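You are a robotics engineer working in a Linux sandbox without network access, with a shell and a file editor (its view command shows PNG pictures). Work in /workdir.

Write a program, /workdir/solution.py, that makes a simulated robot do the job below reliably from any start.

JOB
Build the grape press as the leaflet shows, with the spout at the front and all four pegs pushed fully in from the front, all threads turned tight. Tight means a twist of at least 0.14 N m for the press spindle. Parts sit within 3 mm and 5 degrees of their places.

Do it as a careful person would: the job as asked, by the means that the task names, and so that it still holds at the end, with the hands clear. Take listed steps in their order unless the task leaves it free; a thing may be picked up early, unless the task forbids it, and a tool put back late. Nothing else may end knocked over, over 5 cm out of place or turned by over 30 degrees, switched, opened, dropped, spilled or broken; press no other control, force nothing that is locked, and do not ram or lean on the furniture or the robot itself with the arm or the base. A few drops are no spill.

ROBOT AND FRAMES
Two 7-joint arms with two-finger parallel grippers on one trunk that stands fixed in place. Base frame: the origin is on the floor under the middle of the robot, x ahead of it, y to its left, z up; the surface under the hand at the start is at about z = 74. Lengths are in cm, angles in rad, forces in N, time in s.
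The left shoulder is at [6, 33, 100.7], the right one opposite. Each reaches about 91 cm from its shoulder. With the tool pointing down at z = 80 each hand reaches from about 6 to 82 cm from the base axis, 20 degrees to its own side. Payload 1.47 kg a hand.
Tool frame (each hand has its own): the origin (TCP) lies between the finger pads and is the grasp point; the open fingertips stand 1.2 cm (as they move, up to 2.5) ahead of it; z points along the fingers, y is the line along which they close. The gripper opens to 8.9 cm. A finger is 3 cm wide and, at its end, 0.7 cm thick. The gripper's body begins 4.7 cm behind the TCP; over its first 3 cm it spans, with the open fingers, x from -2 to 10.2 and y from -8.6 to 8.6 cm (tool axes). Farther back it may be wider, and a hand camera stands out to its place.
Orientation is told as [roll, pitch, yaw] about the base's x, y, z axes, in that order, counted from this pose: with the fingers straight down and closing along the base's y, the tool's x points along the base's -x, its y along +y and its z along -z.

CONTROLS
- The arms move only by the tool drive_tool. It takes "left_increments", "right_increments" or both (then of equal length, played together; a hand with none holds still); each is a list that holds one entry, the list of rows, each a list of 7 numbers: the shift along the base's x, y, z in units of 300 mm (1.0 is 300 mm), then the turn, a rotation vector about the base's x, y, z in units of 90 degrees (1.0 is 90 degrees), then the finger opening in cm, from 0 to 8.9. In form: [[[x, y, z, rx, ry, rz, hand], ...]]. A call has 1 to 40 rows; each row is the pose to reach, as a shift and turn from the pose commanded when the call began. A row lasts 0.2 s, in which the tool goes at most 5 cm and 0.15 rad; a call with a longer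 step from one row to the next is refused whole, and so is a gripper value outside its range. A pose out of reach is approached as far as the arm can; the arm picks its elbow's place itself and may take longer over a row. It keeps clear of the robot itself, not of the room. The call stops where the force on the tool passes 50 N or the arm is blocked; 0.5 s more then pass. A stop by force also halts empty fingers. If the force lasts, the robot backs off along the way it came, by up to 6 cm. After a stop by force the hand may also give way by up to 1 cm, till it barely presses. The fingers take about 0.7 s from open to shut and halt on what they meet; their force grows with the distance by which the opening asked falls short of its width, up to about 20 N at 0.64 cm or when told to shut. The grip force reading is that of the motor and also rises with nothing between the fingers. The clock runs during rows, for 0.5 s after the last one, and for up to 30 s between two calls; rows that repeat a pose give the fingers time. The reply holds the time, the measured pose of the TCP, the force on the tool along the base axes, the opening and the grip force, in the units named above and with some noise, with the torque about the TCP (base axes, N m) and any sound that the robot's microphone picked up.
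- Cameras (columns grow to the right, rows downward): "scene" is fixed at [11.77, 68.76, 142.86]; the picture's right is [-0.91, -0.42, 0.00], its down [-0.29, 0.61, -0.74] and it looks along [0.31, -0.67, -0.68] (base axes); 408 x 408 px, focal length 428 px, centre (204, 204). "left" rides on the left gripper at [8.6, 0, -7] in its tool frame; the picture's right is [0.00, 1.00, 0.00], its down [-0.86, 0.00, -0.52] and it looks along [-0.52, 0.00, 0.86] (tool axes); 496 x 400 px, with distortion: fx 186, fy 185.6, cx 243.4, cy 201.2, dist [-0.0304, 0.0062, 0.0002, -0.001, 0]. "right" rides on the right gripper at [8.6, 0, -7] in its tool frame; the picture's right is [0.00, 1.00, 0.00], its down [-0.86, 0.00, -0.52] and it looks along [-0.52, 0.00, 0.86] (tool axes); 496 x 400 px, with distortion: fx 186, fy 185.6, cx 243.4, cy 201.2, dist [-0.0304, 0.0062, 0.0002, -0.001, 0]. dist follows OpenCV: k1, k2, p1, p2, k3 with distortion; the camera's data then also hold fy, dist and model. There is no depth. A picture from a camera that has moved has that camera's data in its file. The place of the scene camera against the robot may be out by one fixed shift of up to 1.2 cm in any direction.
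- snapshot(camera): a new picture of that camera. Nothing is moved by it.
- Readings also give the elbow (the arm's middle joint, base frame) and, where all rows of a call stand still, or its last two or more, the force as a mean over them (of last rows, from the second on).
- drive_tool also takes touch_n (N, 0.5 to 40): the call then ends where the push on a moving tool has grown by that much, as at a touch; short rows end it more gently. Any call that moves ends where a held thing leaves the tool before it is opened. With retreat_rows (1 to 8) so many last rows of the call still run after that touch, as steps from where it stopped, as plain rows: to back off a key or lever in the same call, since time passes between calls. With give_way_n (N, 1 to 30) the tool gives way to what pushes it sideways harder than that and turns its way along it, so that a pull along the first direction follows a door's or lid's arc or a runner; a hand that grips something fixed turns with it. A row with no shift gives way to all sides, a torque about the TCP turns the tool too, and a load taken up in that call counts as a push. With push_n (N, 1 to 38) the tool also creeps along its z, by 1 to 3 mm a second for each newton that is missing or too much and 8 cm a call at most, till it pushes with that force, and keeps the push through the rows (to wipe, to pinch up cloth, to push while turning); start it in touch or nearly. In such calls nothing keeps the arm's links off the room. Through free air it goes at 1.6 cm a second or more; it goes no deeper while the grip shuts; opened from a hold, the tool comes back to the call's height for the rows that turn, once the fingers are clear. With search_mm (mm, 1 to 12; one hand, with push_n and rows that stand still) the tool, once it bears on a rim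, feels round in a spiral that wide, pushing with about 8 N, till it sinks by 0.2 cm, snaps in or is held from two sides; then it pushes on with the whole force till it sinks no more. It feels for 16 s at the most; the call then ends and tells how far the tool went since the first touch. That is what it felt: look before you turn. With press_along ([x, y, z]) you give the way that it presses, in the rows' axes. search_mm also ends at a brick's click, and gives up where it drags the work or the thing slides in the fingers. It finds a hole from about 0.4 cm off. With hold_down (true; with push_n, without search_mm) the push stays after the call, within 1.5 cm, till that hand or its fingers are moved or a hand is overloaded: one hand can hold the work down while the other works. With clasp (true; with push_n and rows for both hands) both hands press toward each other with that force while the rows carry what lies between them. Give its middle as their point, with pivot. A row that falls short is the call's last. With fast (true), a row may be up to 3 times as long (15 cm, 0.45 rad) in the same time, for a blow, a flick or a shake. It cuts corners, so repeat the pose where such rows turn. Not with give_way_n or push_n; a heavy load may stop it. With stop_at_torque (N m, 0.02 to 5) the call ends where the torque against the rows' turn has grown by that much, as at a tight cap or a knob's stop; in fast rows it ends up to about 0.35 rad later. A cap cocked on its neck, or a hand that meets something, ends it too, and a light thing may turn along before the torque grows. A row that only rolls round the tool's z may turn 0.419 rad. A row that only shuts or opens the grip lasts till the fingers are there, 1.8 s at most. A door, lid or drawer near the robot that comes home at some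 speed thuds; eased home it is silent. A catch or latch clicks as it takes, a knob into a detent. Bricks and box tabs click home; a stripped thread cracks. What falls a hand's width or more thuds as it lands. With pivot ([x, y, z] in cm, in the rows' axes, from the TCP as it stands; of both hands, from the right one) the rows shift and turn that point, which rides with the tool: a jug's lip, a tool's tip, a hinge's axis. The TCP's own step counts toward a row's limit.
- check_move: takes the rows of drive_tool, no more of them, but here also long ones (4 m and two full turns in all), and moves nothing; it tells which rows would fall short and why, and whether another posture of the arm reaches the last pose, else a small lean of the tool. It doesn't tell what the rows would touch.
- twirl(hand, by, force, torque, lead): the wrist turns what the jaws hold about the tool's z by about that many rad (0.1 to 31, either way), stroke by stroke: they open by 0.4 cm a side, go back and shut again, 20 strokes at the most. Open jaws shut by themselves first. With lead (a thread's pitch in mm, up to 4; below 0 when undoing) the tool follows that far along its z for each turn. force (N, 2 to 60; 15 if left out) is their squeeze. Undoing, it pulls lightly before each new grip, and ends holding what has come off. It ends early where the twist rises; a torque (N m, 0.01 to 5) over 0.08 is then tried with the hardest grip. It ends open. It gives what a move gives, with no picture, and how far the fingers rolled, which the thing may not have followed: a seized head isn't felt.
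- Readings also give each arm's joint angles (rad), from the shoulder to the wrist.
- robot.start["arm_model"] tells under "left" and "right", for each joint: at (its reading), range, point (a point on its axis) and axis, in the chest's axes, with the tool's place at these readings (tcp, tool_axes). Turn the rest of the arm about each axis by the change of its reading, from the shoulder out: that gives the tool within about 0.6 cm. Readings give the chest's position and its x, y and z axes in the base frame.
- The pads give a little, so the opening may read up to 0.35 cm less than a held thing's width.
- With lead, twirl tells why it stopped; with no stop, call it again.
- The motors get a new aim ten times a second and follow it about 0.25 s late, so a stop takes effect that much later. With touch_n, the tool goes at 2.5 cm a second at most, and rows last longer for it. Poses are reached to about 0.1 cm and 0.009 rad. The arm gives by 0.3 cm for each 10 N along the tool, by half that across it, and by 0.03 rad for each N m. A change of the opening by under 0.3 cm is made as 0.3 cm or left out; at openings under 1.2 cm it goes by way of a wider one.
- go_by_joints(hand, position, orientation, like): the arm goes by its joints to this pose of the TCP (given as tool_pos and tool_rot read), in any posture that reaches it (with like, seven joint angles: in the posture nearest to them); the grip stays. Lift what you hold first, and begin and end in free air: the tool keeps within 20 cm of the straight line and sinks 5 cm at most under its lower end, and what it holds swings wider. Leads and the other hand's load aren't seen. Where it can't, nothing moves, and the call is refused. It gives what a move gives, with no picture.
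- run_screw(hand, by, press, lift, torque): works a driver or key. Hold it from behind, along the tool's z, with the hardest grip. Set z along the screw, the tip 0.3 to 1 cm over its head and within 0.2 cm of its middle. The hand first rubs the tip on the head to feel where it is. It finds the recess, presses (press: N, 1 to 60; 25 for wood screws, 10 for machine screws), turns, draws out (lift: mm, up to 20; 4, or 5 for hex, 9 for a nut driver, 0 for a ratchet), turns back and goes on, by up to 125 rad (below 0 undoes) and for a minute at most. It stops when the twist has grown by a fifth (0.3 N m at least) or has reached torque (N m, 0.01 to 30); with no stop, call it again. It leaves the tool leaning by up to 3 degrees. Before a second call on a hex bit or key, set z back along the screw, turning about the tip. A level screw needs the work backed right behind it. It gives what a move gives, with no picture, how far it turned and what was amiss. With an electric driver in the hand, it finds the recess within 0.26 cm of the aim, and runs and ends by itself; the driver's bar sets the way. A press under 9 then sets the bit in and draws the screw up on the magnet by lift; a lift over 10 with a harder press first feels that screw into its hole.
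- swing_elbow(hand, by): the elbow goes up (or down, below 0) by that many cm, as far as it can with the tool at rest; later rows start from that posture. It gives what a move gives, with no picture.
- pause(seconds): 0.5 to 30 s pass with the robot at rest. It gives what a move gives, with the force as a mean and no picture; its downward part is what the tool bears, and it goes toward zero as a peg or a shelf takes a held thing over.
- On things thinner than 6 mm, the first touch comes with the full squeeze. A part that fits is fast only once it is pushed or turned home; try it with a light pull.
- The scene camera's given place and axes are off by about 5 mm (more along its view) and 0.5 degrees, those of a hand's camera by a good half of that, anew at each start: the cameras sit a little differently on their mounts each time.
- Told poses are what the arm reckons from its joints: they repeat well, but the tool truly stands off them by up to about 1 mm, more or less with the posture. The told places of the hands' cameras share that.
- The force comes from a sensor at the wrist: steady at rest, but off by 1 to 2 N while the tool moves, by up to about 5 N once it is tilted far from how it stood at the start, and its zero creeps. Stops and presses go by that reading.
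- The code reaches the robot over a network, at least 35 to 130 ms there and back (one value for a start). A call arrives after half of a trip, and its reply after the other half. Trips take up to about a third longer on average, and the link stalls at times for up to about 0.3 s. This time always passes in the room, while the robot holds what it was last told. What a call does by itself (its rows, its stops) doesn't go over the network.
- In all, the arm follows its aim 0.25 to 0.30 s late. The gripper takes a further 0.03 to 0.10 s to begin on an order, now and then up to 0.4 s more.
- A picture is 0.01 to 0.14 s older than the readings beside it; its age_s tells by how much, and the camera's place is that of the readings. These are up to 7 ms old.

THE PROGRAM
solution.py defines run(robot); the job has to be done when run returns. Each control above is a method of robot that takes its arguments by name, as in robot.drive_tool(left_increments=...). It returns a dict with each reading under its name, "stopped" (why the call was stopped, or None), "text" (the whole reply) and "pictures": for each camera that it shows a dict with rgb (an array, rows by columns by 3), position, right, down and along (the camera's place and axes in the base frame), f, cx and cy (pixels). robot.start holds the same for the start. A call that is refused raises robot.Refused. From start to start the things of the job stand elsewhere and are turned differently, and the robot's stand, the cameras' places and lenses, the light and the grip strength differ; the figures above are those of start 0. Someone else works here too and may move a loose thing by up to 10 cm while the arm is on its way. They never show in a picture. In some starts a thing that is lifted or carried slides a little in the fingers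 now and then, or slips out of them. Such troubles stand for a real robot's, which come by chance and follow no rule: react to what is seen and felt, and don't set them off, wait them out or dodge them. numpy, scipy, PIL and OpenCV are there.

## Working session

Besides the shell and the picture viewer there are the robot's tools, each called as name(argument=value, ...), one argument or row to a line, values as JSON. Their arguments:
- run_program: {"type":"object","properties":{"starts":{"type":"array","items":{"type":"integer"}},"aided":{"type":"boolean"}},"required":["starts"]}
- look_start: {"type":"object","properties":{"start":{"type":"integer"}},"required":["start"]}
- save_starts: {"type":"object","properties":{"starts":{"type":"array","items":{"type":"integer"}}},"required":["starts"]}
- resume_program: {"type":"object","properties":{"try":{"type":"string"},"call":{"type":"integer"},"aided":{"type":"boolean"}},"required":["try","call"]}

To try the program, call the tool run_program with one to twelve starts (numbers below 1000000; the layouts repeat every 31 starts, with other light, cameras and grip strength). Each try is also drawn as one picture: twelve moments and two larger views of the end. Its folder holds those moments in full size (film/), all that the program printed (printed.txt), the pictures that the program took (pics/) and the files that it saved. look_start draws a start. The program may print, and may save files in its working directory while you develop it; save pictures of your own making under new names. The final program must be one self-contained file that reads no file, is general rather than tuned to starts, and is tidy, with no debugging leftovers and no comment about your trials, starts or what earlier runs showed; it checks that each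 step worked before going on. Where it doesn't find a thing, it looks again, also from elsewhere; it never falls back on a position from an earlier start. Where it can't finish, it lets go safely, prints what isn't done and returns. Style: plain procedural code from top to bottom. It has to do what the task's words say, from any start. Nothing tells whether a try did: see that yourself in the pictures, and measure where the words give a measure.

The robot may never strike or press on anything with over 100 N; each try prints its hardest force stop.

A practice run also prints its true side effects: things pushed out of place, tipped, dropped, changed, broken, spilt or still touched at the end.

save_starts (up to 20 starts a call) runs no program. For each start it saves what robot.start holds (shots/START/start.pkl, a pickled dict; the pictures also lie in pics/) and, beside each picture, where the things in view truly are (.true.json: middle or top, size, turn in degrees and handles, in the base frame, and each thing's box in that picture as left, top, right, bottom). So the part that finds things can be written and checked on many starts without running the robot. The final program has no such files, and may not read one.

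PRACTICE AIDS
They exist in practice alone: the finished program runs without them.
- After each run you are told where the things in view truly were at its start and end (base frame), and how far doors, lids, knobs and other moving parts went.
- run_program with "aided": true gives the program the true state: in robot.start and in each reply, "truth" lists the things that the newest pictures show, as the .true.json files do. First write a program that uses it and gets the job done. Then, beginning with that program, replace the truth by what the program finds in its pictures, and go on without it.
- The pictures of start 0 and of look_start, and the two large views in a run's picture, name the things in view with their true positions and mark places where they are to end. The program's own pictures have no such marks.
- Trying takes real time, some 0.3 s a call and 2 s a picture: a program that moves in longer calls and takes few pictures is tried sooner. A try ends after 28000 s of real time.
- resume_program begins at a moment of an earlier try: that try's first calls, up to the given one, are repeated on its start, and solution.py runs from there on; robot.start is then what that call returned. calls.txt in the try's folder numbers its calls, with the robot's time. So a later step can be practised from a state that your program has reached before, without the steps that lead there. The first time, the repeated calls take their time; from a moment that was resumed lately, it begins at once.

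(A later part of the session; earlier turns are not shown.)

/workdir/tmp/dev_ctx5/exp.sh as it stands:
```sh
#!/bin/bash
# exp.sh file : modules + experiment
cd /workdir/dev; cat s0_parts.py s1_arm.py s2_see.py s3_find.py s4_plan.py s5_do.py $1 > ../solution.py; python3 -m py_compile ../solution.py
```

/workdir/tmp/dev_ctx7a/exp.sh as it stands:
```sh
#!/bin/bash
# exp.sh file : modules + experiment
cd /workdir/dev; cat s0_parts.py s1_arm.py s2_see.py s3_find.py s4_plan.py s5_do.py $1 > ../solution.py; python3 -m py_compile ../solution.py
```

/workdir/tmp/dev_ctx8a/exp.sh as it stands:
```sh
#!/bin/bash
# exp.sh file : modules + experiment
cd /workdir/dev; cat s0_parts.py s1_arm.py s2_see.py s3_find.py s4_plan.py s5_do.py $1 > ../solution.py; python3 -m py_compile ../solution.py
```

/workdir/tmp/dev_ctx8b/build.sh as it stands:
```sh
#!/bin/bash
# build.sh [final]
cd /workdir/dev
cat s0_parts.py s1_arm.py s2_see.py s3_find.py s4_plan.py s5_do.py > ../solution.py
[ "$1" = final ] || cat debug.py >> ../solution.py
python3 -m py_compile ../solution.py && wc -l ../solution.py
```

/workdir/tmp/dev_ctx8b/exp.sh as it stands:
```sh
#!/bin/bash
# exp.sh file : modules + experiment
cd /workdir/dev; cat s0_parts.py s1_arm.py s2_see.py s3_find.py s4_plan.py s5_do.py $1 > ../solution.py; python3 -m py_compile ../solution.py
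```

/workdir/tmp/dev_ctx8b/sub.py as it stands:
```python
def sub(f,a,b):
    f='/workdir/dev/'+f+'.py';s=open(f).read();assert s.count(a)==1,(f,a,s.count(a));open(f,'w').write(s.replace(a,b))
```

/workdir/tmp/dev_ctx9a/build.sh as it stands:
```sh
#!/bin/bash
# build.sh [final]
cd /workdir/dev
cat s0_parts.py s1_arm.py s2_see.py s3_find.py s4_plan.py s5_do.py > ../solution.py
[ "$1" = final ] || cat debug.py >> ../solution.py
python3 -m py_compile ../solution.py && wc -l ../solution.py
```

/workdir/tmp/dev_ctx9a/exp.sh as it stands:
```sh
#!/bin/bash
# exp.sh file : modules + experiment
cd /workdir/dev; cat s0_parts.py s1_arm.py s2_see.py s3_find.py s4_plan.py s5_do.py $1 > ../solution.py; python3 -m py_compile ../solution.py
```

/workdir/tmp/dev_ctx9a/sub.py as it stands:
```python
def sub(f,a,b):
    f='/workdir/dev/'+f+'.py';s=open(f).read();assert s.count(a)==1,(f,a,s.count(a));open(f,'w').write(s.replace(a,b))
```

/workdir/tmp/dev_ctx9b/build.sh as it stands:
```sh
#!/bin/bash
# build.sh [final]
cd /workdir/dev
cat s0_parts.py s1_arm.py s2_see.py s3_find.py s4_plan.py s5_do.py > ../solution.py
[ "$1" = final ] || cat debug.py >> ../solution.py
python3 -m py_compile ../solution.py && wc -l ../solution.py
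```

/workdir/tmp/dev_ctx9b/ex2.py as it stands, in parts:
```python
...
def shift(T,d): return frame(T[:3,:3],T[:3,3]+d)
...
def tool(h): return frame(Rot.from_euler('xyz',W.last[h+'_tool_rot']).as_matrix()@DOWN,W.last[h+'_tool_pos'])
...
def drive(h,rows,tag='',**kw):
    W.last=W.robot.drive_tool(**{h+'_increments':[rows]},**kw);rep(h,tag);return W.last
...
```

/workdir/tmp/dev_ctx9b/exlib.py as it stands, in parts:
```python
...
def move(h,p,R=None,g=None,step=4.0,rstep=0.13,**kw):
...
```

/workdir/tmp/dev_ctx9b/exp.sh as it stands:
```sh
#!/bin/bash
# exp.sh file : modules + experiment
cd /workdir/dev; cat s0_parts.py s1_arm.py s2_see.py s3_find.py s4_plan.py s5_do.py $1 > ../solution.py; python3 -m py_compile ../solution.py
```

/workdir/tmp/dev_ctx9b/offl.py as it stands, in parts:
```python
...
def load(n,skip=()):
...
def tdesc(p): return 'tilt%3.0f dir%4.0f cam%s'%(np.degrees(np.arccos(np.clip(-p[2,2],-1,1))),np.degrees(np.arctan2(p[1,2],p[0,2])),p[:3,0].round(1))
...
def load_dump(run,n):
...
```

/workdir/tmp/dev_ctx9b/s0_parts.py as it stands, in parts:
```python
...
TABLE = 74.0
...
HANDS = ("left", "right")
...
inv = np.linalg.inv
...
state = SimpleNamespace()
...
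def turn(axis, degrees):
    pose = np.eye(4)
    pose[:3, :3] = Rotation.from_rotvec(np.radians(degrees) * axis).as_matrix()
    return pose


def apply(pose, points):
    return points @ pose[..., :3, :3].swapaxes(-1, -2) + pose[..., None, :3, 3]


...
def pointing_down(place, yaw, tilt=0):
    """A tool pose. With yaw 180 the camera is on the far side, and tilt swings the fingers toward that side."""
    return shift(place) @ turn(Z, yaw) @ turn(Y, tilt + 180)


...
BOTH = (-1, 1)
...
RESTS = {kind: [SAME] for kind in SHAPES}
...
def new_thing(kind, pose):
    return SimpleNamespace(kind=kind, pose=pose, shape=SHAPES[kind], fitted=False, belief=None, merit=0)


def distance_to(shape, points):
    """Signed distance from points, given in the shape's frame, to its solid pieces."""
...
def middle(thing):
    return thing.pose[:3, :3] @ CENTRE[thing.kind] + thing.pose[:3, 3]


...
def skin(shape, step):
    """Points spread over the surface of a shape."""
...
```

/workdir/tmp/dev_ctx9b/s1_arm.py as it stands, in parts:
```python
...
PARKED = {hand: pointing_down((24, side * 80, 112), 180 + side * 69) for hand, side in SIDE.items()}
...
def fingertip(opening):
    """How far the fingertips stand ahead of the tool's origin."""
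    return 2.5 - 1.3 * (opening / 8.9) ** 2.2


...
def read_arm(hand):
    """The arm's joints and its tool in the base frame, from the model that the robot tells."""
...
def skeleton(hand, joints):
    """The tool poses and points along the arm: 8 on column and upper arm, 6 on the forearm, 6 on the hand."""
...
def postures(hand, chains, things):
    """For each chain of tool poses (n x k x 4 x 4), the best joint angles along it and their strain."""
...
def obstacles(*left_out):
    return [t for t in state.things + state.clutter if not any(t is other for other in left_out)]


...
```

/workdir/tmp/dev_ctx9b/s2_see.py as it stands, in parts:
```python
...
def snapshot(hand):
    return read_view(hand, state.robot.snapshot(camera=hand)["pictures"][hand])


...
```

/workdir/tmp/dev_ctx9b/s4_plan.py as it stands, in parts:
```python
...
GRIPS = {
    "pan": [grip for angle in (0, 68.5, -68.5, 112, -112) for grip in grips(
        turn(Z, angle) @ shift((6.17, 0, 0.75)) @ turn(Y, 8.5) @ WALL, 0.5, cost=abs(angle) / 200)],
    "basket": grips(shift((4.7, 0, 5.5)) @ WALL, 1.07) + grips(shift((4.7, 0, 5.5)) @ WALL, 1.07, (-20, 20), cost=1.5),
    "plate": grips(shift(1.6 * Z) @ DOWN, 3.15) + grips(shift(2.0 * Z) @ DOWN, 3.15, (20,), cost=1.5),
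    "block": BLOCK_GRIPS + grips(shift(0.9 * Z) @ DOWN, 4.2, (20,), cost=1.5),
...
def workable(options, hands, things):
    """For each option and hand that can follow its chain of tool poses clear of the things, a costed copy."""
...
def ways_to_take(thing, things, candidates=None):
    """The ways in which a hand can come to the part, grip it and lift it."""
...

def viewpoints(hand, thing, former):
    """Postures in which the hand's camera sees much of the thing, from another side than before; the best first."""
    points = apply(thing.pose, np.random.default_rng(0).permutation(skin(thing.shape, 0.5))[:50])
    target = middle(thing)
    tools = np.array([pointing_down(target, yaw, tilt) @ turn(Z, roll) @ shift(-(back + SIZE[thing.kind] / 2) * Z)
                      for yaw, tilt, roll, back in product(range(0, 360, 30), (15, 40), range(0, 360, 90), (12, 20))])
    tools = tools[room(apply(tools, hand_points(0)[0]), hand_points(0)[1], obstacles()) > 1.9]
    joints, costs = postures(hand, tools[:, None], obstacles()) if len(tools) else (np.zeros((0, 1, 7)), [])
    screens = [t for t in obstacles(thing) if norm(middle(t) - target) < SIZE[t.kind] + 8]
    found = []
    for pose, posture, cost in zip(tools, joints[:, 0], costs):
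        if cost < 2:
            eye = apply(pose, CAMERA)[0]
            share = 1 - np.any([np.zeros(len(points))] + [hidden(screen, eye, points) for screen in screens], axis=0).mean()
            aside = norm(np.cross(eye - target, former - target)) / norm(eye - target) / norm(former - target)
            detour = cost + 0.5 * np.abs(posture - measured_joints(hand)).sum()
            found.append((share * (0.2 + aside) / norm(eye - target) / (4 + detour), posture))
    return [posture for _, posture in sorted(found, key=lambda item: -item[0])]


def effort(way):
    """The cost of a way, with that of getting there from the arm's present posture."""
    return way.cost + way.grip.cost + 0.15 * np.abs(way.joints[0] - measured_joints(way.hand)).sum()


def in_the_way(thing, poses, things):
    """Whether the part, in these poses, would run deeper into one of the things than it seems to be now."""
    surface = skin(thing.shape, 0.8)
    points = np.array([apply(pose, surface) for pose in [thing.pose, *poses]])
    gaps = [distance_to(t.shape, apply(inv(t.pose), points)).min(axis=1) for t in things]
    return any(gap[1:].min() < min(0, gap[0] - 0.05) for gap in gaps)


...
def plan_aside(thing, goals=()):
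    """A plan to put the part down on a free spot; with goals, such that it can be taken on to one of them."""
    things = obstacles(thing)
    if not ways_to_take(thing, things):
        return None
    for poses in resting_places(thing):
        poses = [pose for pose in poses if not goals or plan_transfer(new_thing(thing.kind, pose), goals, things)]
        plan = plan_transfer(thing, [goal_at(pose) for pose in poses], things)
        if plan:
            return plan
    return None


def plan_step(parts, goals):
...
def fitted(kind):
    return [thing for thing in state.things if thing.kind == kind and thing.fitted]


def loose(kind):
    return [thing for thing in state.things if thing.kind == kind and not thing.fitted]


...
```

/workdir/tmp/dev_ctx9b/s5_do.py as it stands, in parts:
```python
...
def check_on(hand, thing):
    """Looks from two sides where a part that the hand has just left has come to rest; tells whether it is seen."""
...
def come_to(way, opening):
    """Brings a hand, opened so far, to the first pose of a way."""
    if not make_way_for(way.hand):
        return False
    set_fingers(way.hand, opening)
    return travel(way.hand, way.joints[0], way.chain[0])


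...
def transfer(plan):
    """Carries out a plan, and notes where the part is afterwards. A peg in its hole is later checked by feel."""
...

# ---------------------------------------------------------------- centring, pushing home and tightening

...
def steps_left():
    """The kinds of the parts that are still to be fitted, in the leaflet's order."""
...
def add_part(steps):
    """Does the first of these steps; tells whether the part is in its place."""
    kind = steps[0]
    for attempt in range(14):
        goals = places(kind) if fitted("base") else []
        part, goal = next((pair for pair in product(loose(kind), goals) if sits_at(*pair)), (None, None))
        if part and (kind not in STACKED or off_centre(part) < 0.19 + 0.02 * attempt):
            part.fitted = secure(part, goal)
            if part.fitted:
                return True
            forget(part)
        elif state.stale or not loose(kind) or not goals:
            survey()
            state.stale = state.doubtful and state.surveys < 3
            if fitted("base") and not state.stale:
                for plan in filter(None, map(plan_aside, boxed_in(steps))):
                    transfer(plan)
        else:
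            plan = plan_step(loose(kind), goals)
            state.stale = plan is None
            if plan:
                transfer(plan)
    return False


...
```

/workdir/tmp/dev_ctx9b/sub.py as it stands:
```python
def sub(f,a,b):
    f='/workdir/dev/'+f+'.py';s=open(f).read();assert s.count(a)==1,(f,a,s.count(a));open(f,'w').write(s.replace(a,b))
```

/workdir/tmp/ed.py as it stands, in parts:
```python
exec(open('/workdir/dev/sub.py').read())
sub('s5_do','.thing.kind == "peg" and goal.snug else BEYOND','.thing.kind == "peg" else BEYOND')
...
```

```bash
cd /workdir/dev; grep -n -B6 -A3 "PLAN peg.*None" ../runs/040_start140/log.txt | head -40 | cut -c1-220; cat s3_find.py | sed -n 150,270p
```

```text
132-1008 c640    feel -0.03 [-0.1, 0.9, -0.9]
133-1011 c642    side True [0.02 0.34 0.02] [0.9, -1.3, -0.7] [0.3, 0.7, 0.0]
134-1011 c642   insert True off [0.01 0.08 0.16] F [0.3, 0.7, 0.0] w 1.76
135-1014 c644   sits True [0. 0.] 11.41
136-1041 c659    fit#59 beam m0.57 moved [ 0.02  0.05 -0.03] [-0.2 -0.4  0. ] err[-0.12 -0.01 -0.02] t0
137-1041 c659   home True ['|', (0.59, -3.6), (0.76, -31.5), (0.61, -4.6)]
138:1041 c659 PLAN peg 1s None
139-1147 c740 STOCK#61 20 7s missing [] post holder[54. 22.]0.83 peg holder[45. 17.]0.78 leaflet[75.  3.]0.61 spindle[29. 16.]0.56 peg[ 38. -16.]0.53
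140:1147 c740 PLAN peg 1s None
141-1256 c815 STOCK#63 19 6s missing [] post holder[54. 22.]0.83 peg holder[45. 17.]0.78 leaflet[76.  3.]0.61 spindle[29. 16.]0.56 peg[ 38. -16.]0.53
142:1256 c815 PLAN peg 1s None
143-1368 c896 STOCK#65 20 7s missing [] post holder[54. 22.]0.83 peg holder[45. 17.]0.78 leaflet[75.  3.]0.61 spindle[29. 16.]0.56 peg[ 38. -16.]0.53
144:1368 c896 PLAN peg 1s None
145-1473 c971 STOCK#67 19 8s missing [] post holder[54. 22.]0.83 peg holder[45. 17.]0.78 leaflet[75.  3.]0.61 spindle[29. 16.]0.56 peg[ 38. -16.]0.53
146:1473 c971 PLAN peg 1s None
147-1588 c1052 STOCK#69 20 8s missing [] post holder[54. 22.]0.83 peg holder[45. 17.]0.78 leaflet[75.  3.]0.61 spindle[29. 16.]0.56 peg[ 38. -16.]0.53
148:1588 c1052 PLAN peg 1s None
149-1700 c1132 STOCK#71 20 8s missing [] post holder[54. 22.]0.83 peg holder[45. 17.]0.78 leaflet[75.  3.]0.61 spindle[29. 16.]0.56 peg[ 38. -16.]0.53
150:1700 c1132 PLAN peg 1s None
151-1813 c1208 STOCK#73 19 7s missing [] post holder[54. 22.]0.83 peg holder[45. 17.]0.78 leaflet[75.  3.]0.61 spindle[29. 16.]0.56 peg[ 38. -16.]0.53
152-1827 c1211 END real 2101


def best_views(thing, views, count=8):
    """The nearest pictures that show most of the thing."""
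    points = apply(thing.pose, skin(thing.shape, 2.0))
    worth = [(pixel_index(view, points) > 0).mean() ** 2 / norm(view.place - middle(thing)) for view in views]
    return [views[k] for k in np.argsort(worth)[::-1][:count] if worth[k] > 0]


def tried_out(kind, pose, belief, views):
    """A thing fitted to the pictures from this first guess, with the merit that it has there."""
    thing = new_thing(kind, pose)
    thing.belief, views = belief, best_views(thing, views)
    fit([thing], views, [belief], (6, 5, 4, 3, 2.5, 2.5))
    points = apply(thing.pose, skin(thing.shape, 1.0))
    buried = -np.min([points[:, 2] - TABLE] + [distance_to(t.shape, apply(inv(t.pose), points))
                                               for t in obstacles() if belief is not SEATED], axis=0)
    thing.merit = likeness(thing, views) * (buried < 0.3).mean() * (0.92 if belief is ANYHOW else 1) \
        - 0.2 * max(0, buried.max() - 0.7)
    return thing


def search(kind, space):
    """The likeliest thing of this kind among what isn't accounted for; None if there is no likely one."""
    volume = evidence(space, PALETTE[kind])
    guesses = [(pose, ON_TABLE) for pose in proposals(kind, volume, False, 10)]
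    if kind == "pan":  # one wall of the spout is easily taken for the other
        guesses += [(pose @ turn(Z, yaw), ON_TABLE) for pose, _ in guesses[:1] for yaw in (-20, -10, 10, 20)]
    if kind == "leaflet":  # all the space that it hides looks like paper
        guesses += [(shift(-ahead * X) @ pose, ON_TABLE) for pose, _ in guesses[:4] for ahead in (1.5, 3, 4.5, 6)]
    for holder in state.things:
        if (kind, holder.kind) == ("peg", "peg holder"):
            guesses += [(holder.pose @ alike @ shift((-2.75, y, 2.4)) @ LYING, SEATED)
                        for alike in ALIKE[holder.kind] for y in PEG_SLOTS]
    former = [(thing.pose, SEATED) for thing in state.lost if thing.kind == kind]
    taken = [thing.pose for thing in state.things if thing.kind == kind]
    found = [tried_out(kind, pose, belief, space.views) for pose, belief in guesses + former
             if not any(near(kind, other, pose, 3 if belief is SEATED else 1, 181) for other in taken)]
    if kind in PARTS and (kind in ("post", "spindle") or former or all(t.merit < CONVINCING for t in found)):
        leaning = [tried_out(kind, pose, ANYHOW, space.views) for pose in proposals(kind, volume, True, 6)]
        found += leaning + [tried_out(kind, at_rest(t), ON_TABLE, space.views) for t in leaning
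                            if near(kind, t.pose, at_rest(t), 0.8, 10)]
    found = [t for t in found if t.merit > (PLAUSIBLE if t.belief is SEATED else LIKELY)]
    return max(found, key=lambda t: t.merit, default=None)


def missing():
    """The kinds of the things whose places aren't known, as often as one is missing."""
    kinds = list(INVENTORY)
    for thing in state.things:
        kinds.remove(thing.kind)
    return kinds


def forget(thing):
    """Gives up on the thing's place, so that it will be looked for anew."""
    state.things = [t for t in state.things if t is not thing]
    state.lost, state.stale = [t for t in state.lost[-3:] if t is not thing] + [thing], True


def find_clutter(space):
    """The dishes and jugs on the table, placed by their near sides, which the pictures show best."""
    found = []
    for kind in ("dish", "jug"):
        solid = (evidence(space, PALETTE[kind]) > 0.2).reshape(GRID)[..., int(3.2 / CELL)]
        patches, count = ndimage.label(ndimage.binary_opening(solid, iterations=2))
        for patch in range(1, count + 1):
            spots = (np.argwhere(patches == patch) + 0.5) * CELL + CORNER[:2]
            if len(spots) * CELL ** 2 > 30:
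                away = spots.mean(axis=0) - (45, 0)
                away /= norm(away)
                depth = (spots - spots.mean(axis=0)) @ away
                centre = spots.mean(axis=0) + away * (depth.min() + SHAPES[kind][0].half[0] - 0.5)
                found.append(new_thing(kind, shift((*centre, TABLE))))
    return found


def calibrate_cameras(views):
    fit(state.things, views, [t.belief for t in state.things], (6, 5, 4, 3, 3, 2.5, 2.5), calibrate=True)


def get_bearings(views):
    """Learns the light and the table from these pictures, and from the base how the cameras sit on their mounts."""
    state.things, state.clutter, state.mounts = [], [], {hand: np.zeros(6) for hand in HANDS}
    state.tints = {hand: table_tint([view for view in views if view.hand == hand]) for hand in HANDS}
    state.table = table_top(views)
    guesses = proposals("base", evidence(carve(views), PALETTE["base"]), False, 10)
    state.things = sorted((tried_out("base", pose, ON_TABLE, views) for pose in guesses), key=lambda t: t.merit)[-1:]
    calibrate_cameras(views)


def take_stock(views):
    """Checks the known things against these pictures of the whole table, and looks for the others."""
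    if state.doubtful:  # one thing may have been taken for another
        state.things = [thing for thing in state.things if thing.fitted]
    first = state.doubtful and not any(thing.kind in PARTS for thing in state.things)
    if first:
        get_bearings(views)
    space = carve(views)
    for thing in [t for t in state.things if not t.fitted]:
        state.things = [t for t in state.things if t is not thing]
        again = tried_out(thing.kind, thing.pose, thing.belief, views)
        if again.merit > max(CONVINCING, 0.75 * min(thing.merit, 0.6)):
            thing.pose = again.pose
            state.things.append(thing)
        else:
            forget(thing)
    for thing in state.things:
        speak_for(space, thing)
    for kind in missing():
        thing = search(kind, space)
        if thing:
            state.things.append(thing)
            speak_for(space, thing)
        if first and kind in ("basket", "spindle"):
            calibrate_cameras(views)
    if first:
        state.clutter = find_clutter(space)
        for thing in state.things:
            thing.merit = likeness(thing, best_views(thing, views))
    state.doubtful = bool(missing())
```

```bash
cd /workdir/dev; python3 - <<'E'
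exec(open('/workdir/dev/sub.py').read())
sub('s4_plan','''def viewpoints(hand, thing, former):''','''def ways_to_drag(peg):
    """The ways in which a fingertip can draw a peg along its axis to where it can be gripped; the best first."""
    things, options = obstacles(peg), []
    crown, yaw = apply(peg.pose, -Z)[0] + 0.85 * Z, np.degrees(np.arctan2(*peg.pose[1::-1, 2]))
    for length in (-5, 5, -9, 9) if middle(peg)[2] < TABLE + 1.3 else ():
        way = length * turn(Z, yaw)[:3, 0]
        poses = [shift(share * way) @ peg.pose for share in np.linspace(0.1, 1, 10)]
        if in_the_way(peg, poses, things) or not ways_to_take(new_thing("peg", poses[-1]), things, GRIPS["peg"]):
            continue
        for aside, tilt, flip in product((0, 20, -20, 40, -40), (-55, -40, -25, 25, 40, 55), (0, 180)):
            pose = pointing_down(crown, yaw + aside, tilt) @ shift((np.copysign(1.5, tilt), 0, -fingertip(0)))
            pose = pose @ turn(Z, flip)
            push = SimpleNamespace(openings=(0, 0), cost=abs(aside) / 40)
            options.append(SimpleNamespace(grip=push, way=way, chain=[shift(3 * Z) @ pose, pose, shift(way) @ pose]))
    return sorted(workable(options, HANDS, things), key=effort)


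def viewpoints(hand, thing, former):''')
sub('s5_do','''# ---------------------------------------------------------------- centring, pushing''','''def drag_out(peg):
    """Draws a peg that lies too close to something into the open; tells whether there was a way to try that."""
    drag = next((drag for drag in ways_to_drag(peg)[:6] if come_to(drag, 0)), None)
    if drag is None:
        return False
    hand = drag.hand
    if not move(hand, shift(-0.6 * Z) @ drag.chain[1], 0.12, touch_n=3):
        move(hand, shift(drag.way) @ tool(hand), 0.4, touch_n=15)
        peg.pose = shift((*(tool(hand) - drag.chain[1])[:2, 3], 0)) @ peg.pose
    move(hand, shift(5 * Z) @ tool(hand), 1.0)
    state.shunned.append(drag.chain[1])
    check_on(hand, peg)
    return True


# ---------------------------------------------------------------- centring, pushing''')
sub('s5_do','''            state.stale = plan is None
            if plan:
                transfer(plan)
''','''            if plan:
                transfer(plan)
            elif kind != "peg" or not any(map(drag_out, loose(kind))):
                state.stale = True
''')
E
cat > ../tmp/d1.py <<'E'
exec(open('/workdir/dev/offl.py').read())
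d,V,_=load_dump('040_start140',60)
peg=loose('peg')[0];print(peg.pose.round(2))
t=time.time();w=ways_to_drag(peg);print(len(w),time.time()-t)
for x in w[:6]: print(x.hand,x.way,round(effort(x),2),tdesc(x.chain[1]))
# coverage: pegs lying round the front of the base
base=fitted('base')[0];rng=np.random.default_rng(1);res=[]
state.things=[t for t in state.things if t is not peg]
for k in range(70):
    p=shift((base.pose[0,3]-7+rng.normal()*2.5,base.pose[1,3]+rng.choice(BOTH)*(10.0+rng.normal()*2.2),TABLE))@turn(Z,rng.normal()*35+180*(rng.random()<.2))@RESTS['peg'][0]@shift(-1.65*Z)
    th=new_thing('peg',p)
    if min(distance_to(o.shape,apply(inv(o.pose),apply(p,skin(th.shape,.4)))).min() for o in obstacles())<0: continue
    a=bool(ways_to_take(th,obstacles()));b=a or bool(ways_to_drag(th));res.append((a,b))
    if not a: print((middle(th)-base.pose[:3,3])[:2].round(1),round(np.degrees(np.arctan2(p[1,2],p[0,2]))),b)
print(len(res),np.mean(res,axis=0))
E
timeout 550 python3 ../tmp/d1.py
```

```text
[[ -0.08  -0.07   0.99  36.56]
 [ -0.01   1.     0.07 -15.87]
 [ -1.     0.    -0.08  74.85]
 [  0.     0.     0.     1.  ]]
44 1.5578818321228027
left [-4.99 -0.35 -0.  ] 1.37 tilt 25 dir   4 cam[-0.9 -0.1 -0.4]
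left [-4.99 -0.35 -0.  ] 1.62 tilt 25 dir -16 cam[-0.9  0.2 -0.4]
left [-8.98 -0.63 -0.  ] 1.62 tilt 25 dir -16 cam[-0.9  0.2 -0.4]
right [-4.99 -0.35 -0.  ] 1.66 tilt 25 dir -16 cam[-0.9  0.2 -0.4]
left [-4.99 -0.35 -0.  ] 1.76 tilt 40 dir -16 cam[-0.7  0.2 -0.6]
left [-8.98 -0.63 -0.  ] 1.77 tilt 40 dir -16 cam[-0.7  0.2 -0.6]
[-5.9  8.8] 20 False
[-8.1 10.5] 74 True
[-8.7 -9.8] -33 True
[-6.8  8.9] 21 True
[ -4.  -10.8] -31 False
[-2.6 -8.5] 5 False
[-5.8 11.5] 53 False
[-5.7  9.5] -165 False
[-6.5 -8.7] -4 True
[-5.6 14. ] 71 False
[-6.1  8.5] 179 False
[-5.1  9.3] 175 False
[-5.5 -7.7] 1 False
[-8.4 10.7] 94 True
[-8.7 -9.5] -31 True
60 [0.75 0.85]
```

```bash
cd /workdir/dev; cat > ex6.py <<'E'

np.set_printoptions(precision=2,suppress=True)
import pickle as _pickle
def restore(robot,f):
    d=_pickle.load(open(f,'rb'));state.robot=robot;state.reply=robot.start
    state.arms={h:read_arm(h) for h in HANDS};state.things=[]
    for k,p,ft,b in d['things']:
        t=new_thing(k,p);t.fitted=ft;t.belief=b;t.merit=.55;state.things.append(t)
    state.clutter=[new_thing(k,p) for k,p in d['clutter']];state.mounts=d['mounts'];state.table=d['table'];state.tints=d['tints'];state.cameras=d['cameras']
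    state.opening={h:0. for h in HANDS};state.load={h:None for h in HANDS};state.lost=[];state.shunned=[];state.surveys=2;state.stale=False;state.doubtful=False
    state.idle={h:np.full((1,3),999.) for h in HANDS}
    state.rest={h:postures(h,PARKED[h][None,None],[])[0][0,0] for h in HANDS}
    state.parked={h:skeleton(h,state.rest[h][None])[1][0] for h in HANDS}
def run(robot):
    restore(robot,'/workdir/runs/040_start140/d060_noplan.pkl')
    g=globals();m0,c0=move,check_on
    def m(h,p,*a,**k):
        r=m0(h,p,*a,**k);print('move',k,r,tool(h)[:3,3],state.reply[h+'_wrist_force'],str(state.reply['stopped'])[:60]);return r
    g['move']=m
    peg=loose('peg')[0];print(drag_out(peg),middle(peg),peg.merit,peg.pose[:3,2]);g['move']=m0
    for h in HANDS: print([(t['name'],t['centre']) for t in robot.snapshot(camera=h).get('truth',[]) if 'walnut' in t['name']])
    print(add_part(steps_left()),steps_left())
E
./exp.sh ex6.py
```

```text
(no output)
```

resume_program(
  try="040_start140",
  call=659,
  aided=true,
)

```text
start 140: the program ran to its end; ended at 2120 s after 701 calls; force stops 0; side effects: none; picture: runs/041_start140/film.png
truly, at the start (base frame, cm): must pan middle [35.8, -26.7, 75.0], turned 142.0 degrees; grape basket middle [57.8, -31.0, 77.7], turned -111.0 degrees; pressing plate middle [41.9, -43.4, 76.1], turned 100.0 degrees; thrust block middle [64.5, -50.6, 75.2], turned 61.0 degrees; press beam middle [48.7, 38.5, 75.9], turned -1.0 degrees; press post middle [62.1, 34.0, 78.0], turned -91.0 degrees; walnut peg middle [44.8, 23.8, 76.5], turned -98.0 degrees; walnut peg middle [43.5, 14.7, 76.5], turned -98.0 degrees; press post middle [60.1, -1.1, 83.7], turned -3.0 degrees; walnut peg middle [44.1, 19.2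, 76.5], turned -98.0 degrees; walnut peg middle [42.9, 10.1, 76.5], turned -98.0 degrees; press spindle middle [29.3, 15.9, 75.3], turned 74.0 degrees; peg holder middle [44.8, 16.9, 75.3], turned -98.0 degrees; post holder middle [54.5, 22.0, 75.9], turned -90.0 degrees; press leaflet middle [78.2, 2.8, 87.3], turned -96.0 degrees
truly, at the end (base frame, cm): must pan middle [43.5, -7.0, 81.0], turned -91.0 degrees; grape basket middle [45.1, -7.0, 84.1], turned -60.0 degrees; pressing plate middle [45.0, -7.0, 87.7], turned 149.0 degrees; thrust block middle [45.0, -7.0, 90.2], turned 108.0 degrees; press beam middle [45.1, -6.9, 94.3], turned -90.0 degrees; press post middle [45.0, 3.5, 86.2], turned 90.0 degrees; walnut peg middle [44.5, 3.5, 94.1], turned -90.0 degrees; walnut peg middle [39.0, -16.1, 74.7], turned -84.0 degrees; press post middle [45.0, -17.5, 86.2], turned -90.0 degrees; walnut peg middle [44.4, -17.4, 78.1], turned -90.0 degrees; walnut peg middle [44.4, 3.5, 78.1], turned -90.0 degrees; press spindle middle [29.3, 15.9, 75.3], turned 74.0 degrees; peg holder middle [44.8, 16.9, 75.3], turned -97.0 degrees
move {'touch_n': 3} False [ 35.84 -15.96  78.59] [0.1, -0.1, 0.1] stopped in row 30 (left hand): the force on the tool changed
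move {'touch_n': 15} True [ 30.9  -16.27  78.64] [0.4, 0.2, -0.5] None
move {} True [ 30.88 -16.18  83.59] [0.0, -0.2, -0.4] None
True [ 33.07 -15.92  74.72] 0.03201605438481368 [ 0.99  0.08 -0.08]
[('walnut peg', [44.5, 3.5, 94.1]), ('walnut peg', [38.3, -16.0, 74.7]), ('walnut peg', [44.4, -17.4, 78.1]), ('walnut peg', [44.4, 3.5, 78.1])]
[('walnut peg', [44.5, 3.5, 94.1]), ('walnut peg', [38.3, -16.0, 74.7]), ('walnut peg', [44.4, -17.4, 78.1]), ('walnut peg', [44.4, 3.5, 78.1])]
False ['peg', 'spindle']
```

```bash
cd /workdir/dev; python3 - <<'E'
exec(open('/workdir/dev/sub.py').read())
sub('s5_do','''        move(hand, shift(drag.way) @ tool(hand), 0.4, touch_n=15)
''','''        move(hand, shift(-0.12 * Z) @ tool(hand))
        move(hand, shift(drag.way) @ tool(hand), 0.4, touch_n=15)
''')
E
sed -i 's/^    print(add_part(steps_left()),steps_left())//' ex6.py; ./exp.sh ex6.py
```

```text
(no output)
```

resume_program(
  try="040_start140",
  call=659,
  aided=true,
)

```text
start 140: the program ran to its end; ended at 1081 s after 20 calls; force stops 0; side effects: none; picture: runs/042_start140/film.png
truly, at the start (base frame, cm): must pan middle [35.8, -26.7, 75.0], turned 142.0 degrees; grape basket middle [57.8, -31.0, 77.7], turned -111.0 degrees; pressing plate middle [41.9, -43.4, 76.1], turned 100.0 degrees; thrust block middle [64.5, -50.6, 75.2], turned 61.0 degrees; press beam middle [48.7, 38.5, 75.9], turned -1.0 degrees; press post middle [62.1, 34.0, 78.0], turned -91.0 degrees; walnut peg middle [44.8, 23.8, 76.5], turned -98.0 degrees; walnut peg middle [43.5, 14.7, 76.5], turned -98.0 degrees; press post middle [60.1, -1.1, 83.7], turned -3.0 degrees; walnut peg middle [44.1, 19.2, 76.5], turned -98.0 degrees; walnut peg middle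 [42.9, 10.1, 76.5], turned -98.0 degrees; press spindle middle [29.3, 15.9, 75.3], turned 74.0 degrees; peg holder middle [44.8, 16.9, 75.3], turned -98.0 degrees; post holder middle [54.5, 22.0, 75.9], turned -90.0 degrees; press leaflet middle [78.2, 2.8, 87.3], turned -96.0 degrees
truly, at the end (base frame, cm): must pan middle [43.5, -7.0, 81.0], turned -91.0 degrees; grape basket middle [45.1, -7.0, 84.1], turned -60.0 degrees; pressing plate middle [45.0, -7.0, 87.7], turned 149.0 degrees; thrust block middle [45.0, -7.0, 90.2], turned 108.0 degrees; press beam middle [45.1, -6.9, 94.3], turned -90.0 degrees; press post middle [45.0, 3.5, 86.2], turned 90.0 degrees; walnut peg middle [44.5, 3.5, 94.1], turned -90.0 degrees; walnut peg middle [38.6, -15.9, 74.7], turned -83.0 degrees; press post middle [45.0, -17.5, 86.2], turned -90.0 degrees; walnut peg middle [44.4, -17.4, 78.1], turned -90.0 degrees; walnut peg middle [44.4, 3.5, 78.1], turned -90.0 degrees; press spindle middle [29.3, 15.9, 75.3], turned 74.0 degrees; peg holder middle [44.8, 16.9, 75.3], turned -97.0 degrees; post holder middle [54.5, 22.0, 75.9], turned -90.0 degrees
move {'touch_n': 3} False [ 35.8  -15.85  78.6 ] [-0.1, -0.2, 0.1] stopped in row 29 (left hand): the force on the tool changed
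move {} True [ 35.8  -15.88  78.59] [0.0, -0.3, 1.7] None
move {'touch_n': 15} True [ 30.75 -16.28  78.53] [0.1, 0.2, -0.7] None
move {} True [ 30.77 -16.25  83.5 ] [0.1, 0.2, -0.5] None
True [ 33.07 -15.9   74.72] 0.03010522021708635 [ 0.99  0.08 -0.08]
[('walnut peg', [44.5, 3.5, 94.1]), ('walnut peg', [38.6, -15.9, 74.7]), ('walnut peg', [44.4, -17.4, 78.1]), ('walnut peg', [44.4, 3.5, 78.1])]
[('walnut peg', [44.5, 3.5, 94.1]), ('walnut peg', [38.6, -15.9, 74.7]), ('walnut peg', [44.4, -17.4, 78.1]), ('walnut peg', [44.4, 3.5, 78.1])]
```

```bash
cd /workdir/dev; python3 - <<'E'
s=open('ex6.py').read()
s=s[:s.index('def run(robot)')]+'''def run(robot):
    restore(robot,'/workdir/runs/040_start140/d060_noplan.pkl')
    peg=loose('peg')[0]
    def tr(h): return [t['centre'] for t in robot.snapshot(camera=h).get('truth',[]) if 'walnut' in t['name'] and t['centre'][2]<76]
    def st(tag,h): print(tag,tool(h)[:3,3],state.reply[h+'_wrist_force'],str(state.reply['stopped'])[:60],tr(h))
    drag = next((drag for drag in ways_to_drag(peg)[:6] if come_to(drag, 0)), None);h=drag.hand
    st('above',h)
    move(h, shift(-0.6 * Z) @ drag.chain[1], 0.12, touch_n=3);st('touch',h)
    for k in range(3):
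        move(h, shift(-0.12 * Z) @ tool(h));st('press',h)
    for k in range(5):
        drive(h,[[-0.02*j/3,0,0,0,0,0,0] for j in (1,2,3)]);st('drag',h)
'''
open('ex6.py','w').write(s)
E
./exp.sh ex6.py
```

```text
(no output)
```

resume_program(
  try="040_start140",
  call=659,
  aided=true,
)

```text
start 140: the program ran to its end; ended at 1078 s after 28 calls; force stops 0; side effects: none; picture: runs/043_start140/film.png
truly, at the start (base frame, cm): must pan middle [35.8, -26.7, 75.0], turned 142.0 degrees; grape basket middle [57.8, -31.0, 77.7], turned -111.0 degrees; pressing plate middle [41.9, -43.4, 76.1], turned 100.0 degrees; thrust block middle [64.5, -50.6, 75.2], turned 61.0 degrees; press beam middle [48.7, 38.5, 75.9], turned -1.0 degrees; press post middle [62.1, 34.0, 78.0], turned -91.0 degrees; walnut peg middle [44.8, 23.8, 76.5], turned -98.0 degrees; walnut peg middle [43.5, 14.7, 76.5], turned -98.0 degrees; press post middle [60.1, -1.1, 83.7], turned -3.0 degrees; walnut peg middle [44.1, 19.2, 76.5], turned -98.0 degrees; walnut peg middle [42.9, 10.1, 76.5], turned -98.0 degrees; press spindle middle [29.3, 15.9, 75.3], turned 74.0 degrees; peg holder middle [44.8, 16.9, 75.3], turned -98.0 degrees; post holder middle [54.5, 22.0, 75.9], turned -90.0 degrees; press leaflet middle [78.2, 2.8, 87.3], turned -96.0 degrees
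truly, at the end (base frame, cm): must pan middle [43.5, -7.0, 81.0], turned -91.0 degrees; grape basket middle [45.1, -7.0, 84.1], turned -60.0 degrees; pressing plate middle [45.0, -7.0, 87.7], turned 149.0 degrees; thrust block middle [45.0, -7.0, 90.2], turned 108.0 degrees; press beam middle [45.1, -6.9, 94.3], turned -90.0 degrees; press post middle [45.0, 3.5, 86.2], turned 90.0 degrees; walnut peg middle [44.5, 3.5, 94.1], turned -90.0 degrees; walnut peg middle [38.7, -16.0, 74.7], turned -84.0 degrees; press post middle [45.0, -17.5, 86.2], turned -90.0 degrees; walnut peg middle [44.4, -17.4, 78.1], turned -90.0 degrees; walnut peg middle [44.4, 3.5, 78.1], turned -90.0 degrees; press spindle middle [29.3, 15.9, 75.3], turned 74.0 degrees; peg holder middle [44.8, 16.9, 75.3], turned -97.0 degrees; post holder middle [54.5, 22.0, 75.9], turned -90.0 degrees
above [ 35.87 -15.91  81.64] [-0.1, 0.1, -1.2] None [[38.3, -15.9, 74.7]]
touch [ 35.88 -15.95  78.61] [-0.4, -0.2, 0.5] stopped in row 30 (left hand): the force on the tool changed [[38.3, -16.0, 74.9]]
press [ 35.89 -15.97  78.6 ] [-0.4, 0.0, 2.0] None [[38.3, -16.0, 74.9]]
press [ 35.88 -16.02  78.6 ] [-0.3, -0.1, 3.7] None [[38.3, -16.0, 74.9]]
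press [ 35.87 -15.99  78.59] [-0.3, -0.1, 4.9] None [[38.3, -16.0, 74.9]]
drag [ 35.56 -16.01  78.61] [2.3, 0.1, 6.1] None [[38.2, -16.0, 75.1]]
drag [ 34.7  -16.06  78.62] [-0.1, 0.2, 5.1] None []
drag [ 34.01 -15.91  78.33] [-0.3, -0.6, 2.4] None []
drag [ 33.43 -15.91  78.27] [0.2, 0.0, -0.4] None [[38.7, -16.0, 74.7]]
drag [ 32.9  -15.9   78.27] [0.1, -0.1, -0.3] None [[38.7, -16.0, 74.7]]
```

```bash
cd /workdir/dev; python3 - <<'E'
exec(open('/workdir/dev/sub.py').read())
s=open('s4_plan.py').read()
a=s.index('def ways_to_drag');b=s.index('def viewpoints')
s=s[:a]+'''def ways_to_drag(peg):
    """The ways in which a fingertip on its shaft can draw a lying peg to where it can be gripped; the best first."""
    things, options = obstacles(peg), []
    yaw = np.degrees(np.arctan2(*peg.pose[1::-1, 2]))
    for length, veer in product((-6, 6, -10, 10), (0, 30, -30)) if middle(peg)[2] < TABLE + 1.3 else ():
        way = length * turn(Z, yaw + veer)[:3, 0]
        poses = [shift(share * way) @ peg.pose for share in np.linspace(0.1, 1, 10)]
        if in_the_way(peg, poses, things) or not ways_to_take(new_thing("peg", poses[-1]), things, GRIPS["peg"][:8]):
            continue
        for along, aside, tilt, flip in product((1.0, 2.6, 4.2), (0, 25, -25, 50, -50), (-55, -40, -25, 25, 40, 55), (0, 180)):
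            pose = pointing_down(apply(peg.pose, along * Z)[0] + 0.5 * Z, yaw + aside, tilt)
            pose = pose @ shift((np.copysign(1.5, tilt), 0, -fingertip(0))) @ turn(Z, flip)
            push = SimpleNamespace(openings=(0, 0), cost=(abs(aside) + abs(veer)) / 40)
            options.append(SimpleNamespace(grip=push, way=way, chain=[pose @ shift(-4 * Z), pose, shift(way) @ pose]))
    return sorted(workable(options, HANDS, things), key=effort)


'''+s[b:]
open('s4_plan.py','w').write(s)
sub('s5_do','''    if not move(hand, shift(-0.6 * Z) @ drag.chain[1], 0.12, touch_n=3):
        move(hand, shift(-0.12 * Z) @ tool(hand))
''','''    if move(hand, shift(0.6 * Z) @ drag.chain[1], 0.5, touch_n=4) \\
            and not move(hand, shift(-0.5 * Z) @ drag.chain[1], 0.1, touch_n=3):
        move(hand, shift(-0.3 * Z) @ tool(hand))
''')
sub('s5_do','''    move(hand, shift(5 * Z) @ tool(hand), 1.0)
    state.shunned''','''    move(hand, shift(Z) @ tool(hand) @ shift(-5 * Z), 1.0)
    state.shunned''')
s=open('ex6.py').read()
s=s[:s.index('def run(robot)')]+'''def run(robot):
    restore(robot,'/workdir/runs/040_start140/d060_noplan.pkl')
    g=globals();m0=move
    def m(h,p,*a,**k):
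        r=m0(h,p,*a,**k);print('move',k,r,tool(h)[:3,3],state.reply[h+'_wrist_force'],str(state.reply['stopped'])[:60]);return r
    g['move']=m
    peg=loose('peg')[0];r=drag_out(peg);print(r,middle(peg),peg.merit,peg.pose[:3,2]);g['move']=m0
    if peg.merit>.3: print(add_part(steps_left()),steps_left())
'''
open('ex6.py','w').write(s)
E
./exp.sh ex6.py; timeout 500 python3 ../tmp/d1.py
```

```text
[[ -0.08  -0.07   0.99  36.56]
 [ -0.01   1.     0.07 -15.87]
 [ -1.     0.    -0.08  74.85]
 [  0.     0.     0.     1.  ]]
12 3.2913014888763428
right [-5.99 -0.42 -0.  ] 2.71 tilt 40 dir   4 cam[0.8 0.1 0.6]
right [-5.99 -0.42 -0.  ] 2.77 tilt 40 dir   4 cam[-0.8 -0.1 -0.6]
left [-5.99 -0.42 -0.  ] 3.24 tilt 55 dir -21 cam[ 0.5 -0.2  0.8]
right [-5.99 -0.42 -0.  ] 3.31 tilt 55 dir -21 cam[ 0.5 -0.2  0.8]
right [-9.98 -0.7  -0.  ] 3.36 tilt 55 dir -21 cam[ 0.5 -0.2  0.8]
left [-9.98 -0.7  -0.  ] 3.48 tilt 55 dir -21 cam[ 0.5 -0.2  0.8]
[-5.9  8.8] 20 True
[-8.1 10.5] 74 True
[-8.7 -9.8] -33 True
[-6.8  8.9] 21 True
[ -4.  -10.8] -31 False
[-2.6 -8.5] 5 False
[-5.8 11.5] 53 False
[-5.7  9.5] -165 True
[-6.5 -8.7] -4 True
[-5.6 14. ] 71 True
[-6.1  8.5] 179 True
[-5.1  9.3] 175 True
[-5.5 -7.7] 1 False
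[-8.4 10.7] 94 True
[-8.7 -9.5] -31 True
60 [0.75 0.93]
```

resume_program(
  try="040_start140",
  call=659,
  aided=true,
)

```text
start 140: the program ran to its end; ended at 1146 s after 57 calls; force stops 0; side effects: none; picture: runs/044_start140/film.png
truly, at the start (base frame, cm): must pan middle [35.8, -26.7, 75.0], turned 142.0 degrees; grape basket middle [57.8, -31.0, 77.7], turned -111.0 degrees; pressing plate middle [41.9, -43.4, 76.1], turned 100.0 degrees; thrust block middle [64.5, -50.6, 75.2], turned 61.0 degrees; press beam middle [48.7, 38.5, 75.9], turned -1.0 degrees; press post middle [62.1, 34.0, 78.0], turned -91.0 degrees; walnut peg middle [44.8, 23.8, 76.5], turned -98.0 degrees; walnut peg middle [43.5, 14.7, 76.5], turned -98.0 degrees; press post middle [60.1, -1.1, 83.7], turned -3.0 degrees; walnut peg middle [44.1, 19.2, 76.5], turned -98.0 degrees; walnut peg middle [42.9, 10.1, 76.5], turned -98.0 degrees; press spindle middle [29.3, 15.9, 75.3], turned 74.0 degrees; peg holder middle [44.8, 16.9, 75.3], turned -98.0 degrees; post holder middle [54.5, 22.0, 75.9], turned -90.0 degrees; press leaflet middle [78.2, 2.8, 87.3], turned -96.0 degrees
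truly, at the end (base frame, cm): must pan middle [43.5, -7.0, 81.0], turned -91.0 degrees; grape basket middle [45.1, -7.0, 84.1], turned -60.0 degrees; pressing plate middle [45.0, -7.0, 87.7], turned 149.0 degrees; thrust block middle [45.0, -7.0, 90.2], turned 108.0 degrees; press beam middle [45.1, -7.0, 94.3], turned -90.0 degrees; press post middle [45.0, 3.5, 86.2], turned 91.0 degrees; walnut peg middle [44.4, 3.4, 94.1], turned -90.0 degrees; walnut peg middle [44.5, -17.5, 94.1], turned -90.0 degrees; press post middle [45.0, -17.5, 86.2], turned -90.0 degrees; walnut peg middle [44.4, -17.5, 78.1], turned -90.0 degrees; walnut peg middle [44.4, 3.5, 78.1], turned -89.0 degrees; press spindle middle [29.3, 15.9, 75.3], turned 74.0 degrees; peg holder middle [44.8, 16.9, 75.3], turned -97.0 degrees; press leaflet middle [78.2, 2.8, 87.3], turned -96.0 degrees; post holder middle [54.5, 22.0, 75.9], turned -90.0 degrees
move {'touch_n': 4} True [ 37.05 -15.84  78.73] [0.4, 0.6, -0.2] None
move {'touch_n': 3} False [ 37.05 -15.75  77.99] [0.3, 0.6, 0.4] stopped in row 10 (right hand): the force on the tool change
move {} True [ 37.06 -15.76  77.96] [-0.9, 0.2, 7.7] None
move {'touch_n': 15} False [ 31.48 -16.13  78.11] [4.4, 0.8, 6.8] None
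move {} False [ 27.87 -16.4   82.48] [0.6, 0.8, -0.3] None
True [ 32.61 -16.28  74.72] 0.4754969038676803 [ 0.99  0.07 -0.08]
True ['spindle']
```

```bash
cd /workdir/dev; python3 - <<'E'
exec(open('/workdir/dev/sub.py').read())
sub('s4_plan','''        for along, aside, tilt, flip in product((1.0, 2.6, 4.2), (0, 25, -25, 50, -50), (-55, -40, -25, 25, 40, 55), (0, 180)):
            pose = pointing_down(apply(peg.pose, along * Z)[0] + 0.5 * Z, yaw + aside, tilt)
            pose = pose @ shift((np.copysign(1.5, tilt), 0, -fingertip(0))) @ turn(Z, flip)
''','''        for along, aside, tilt, lean, flip in product((1.0, 2.6, 4.2), range(-50, 51, 25), (25, 40, 55), BOTH, (0, 180)):
            pose = pointing_down(apply(peg.pose, along * Z)[0] + 0.5 * Z, yaw + aside, lean * tilt)
            pose = pose @ shift((lean * 1.5, 0, -fingertip(0))) @ turn(Z, flip)
''')
E
./build.sh final; cd ..; python3 tmp/unused.py; cp solution.py tmp/final_045.py; rm -rf tmp/dev_ctx10; cp -r dev tmp/dev_ctx10
```

```text
1846 ../solution.py
unused top ['run']
dupes []
nodoc []
long []
```

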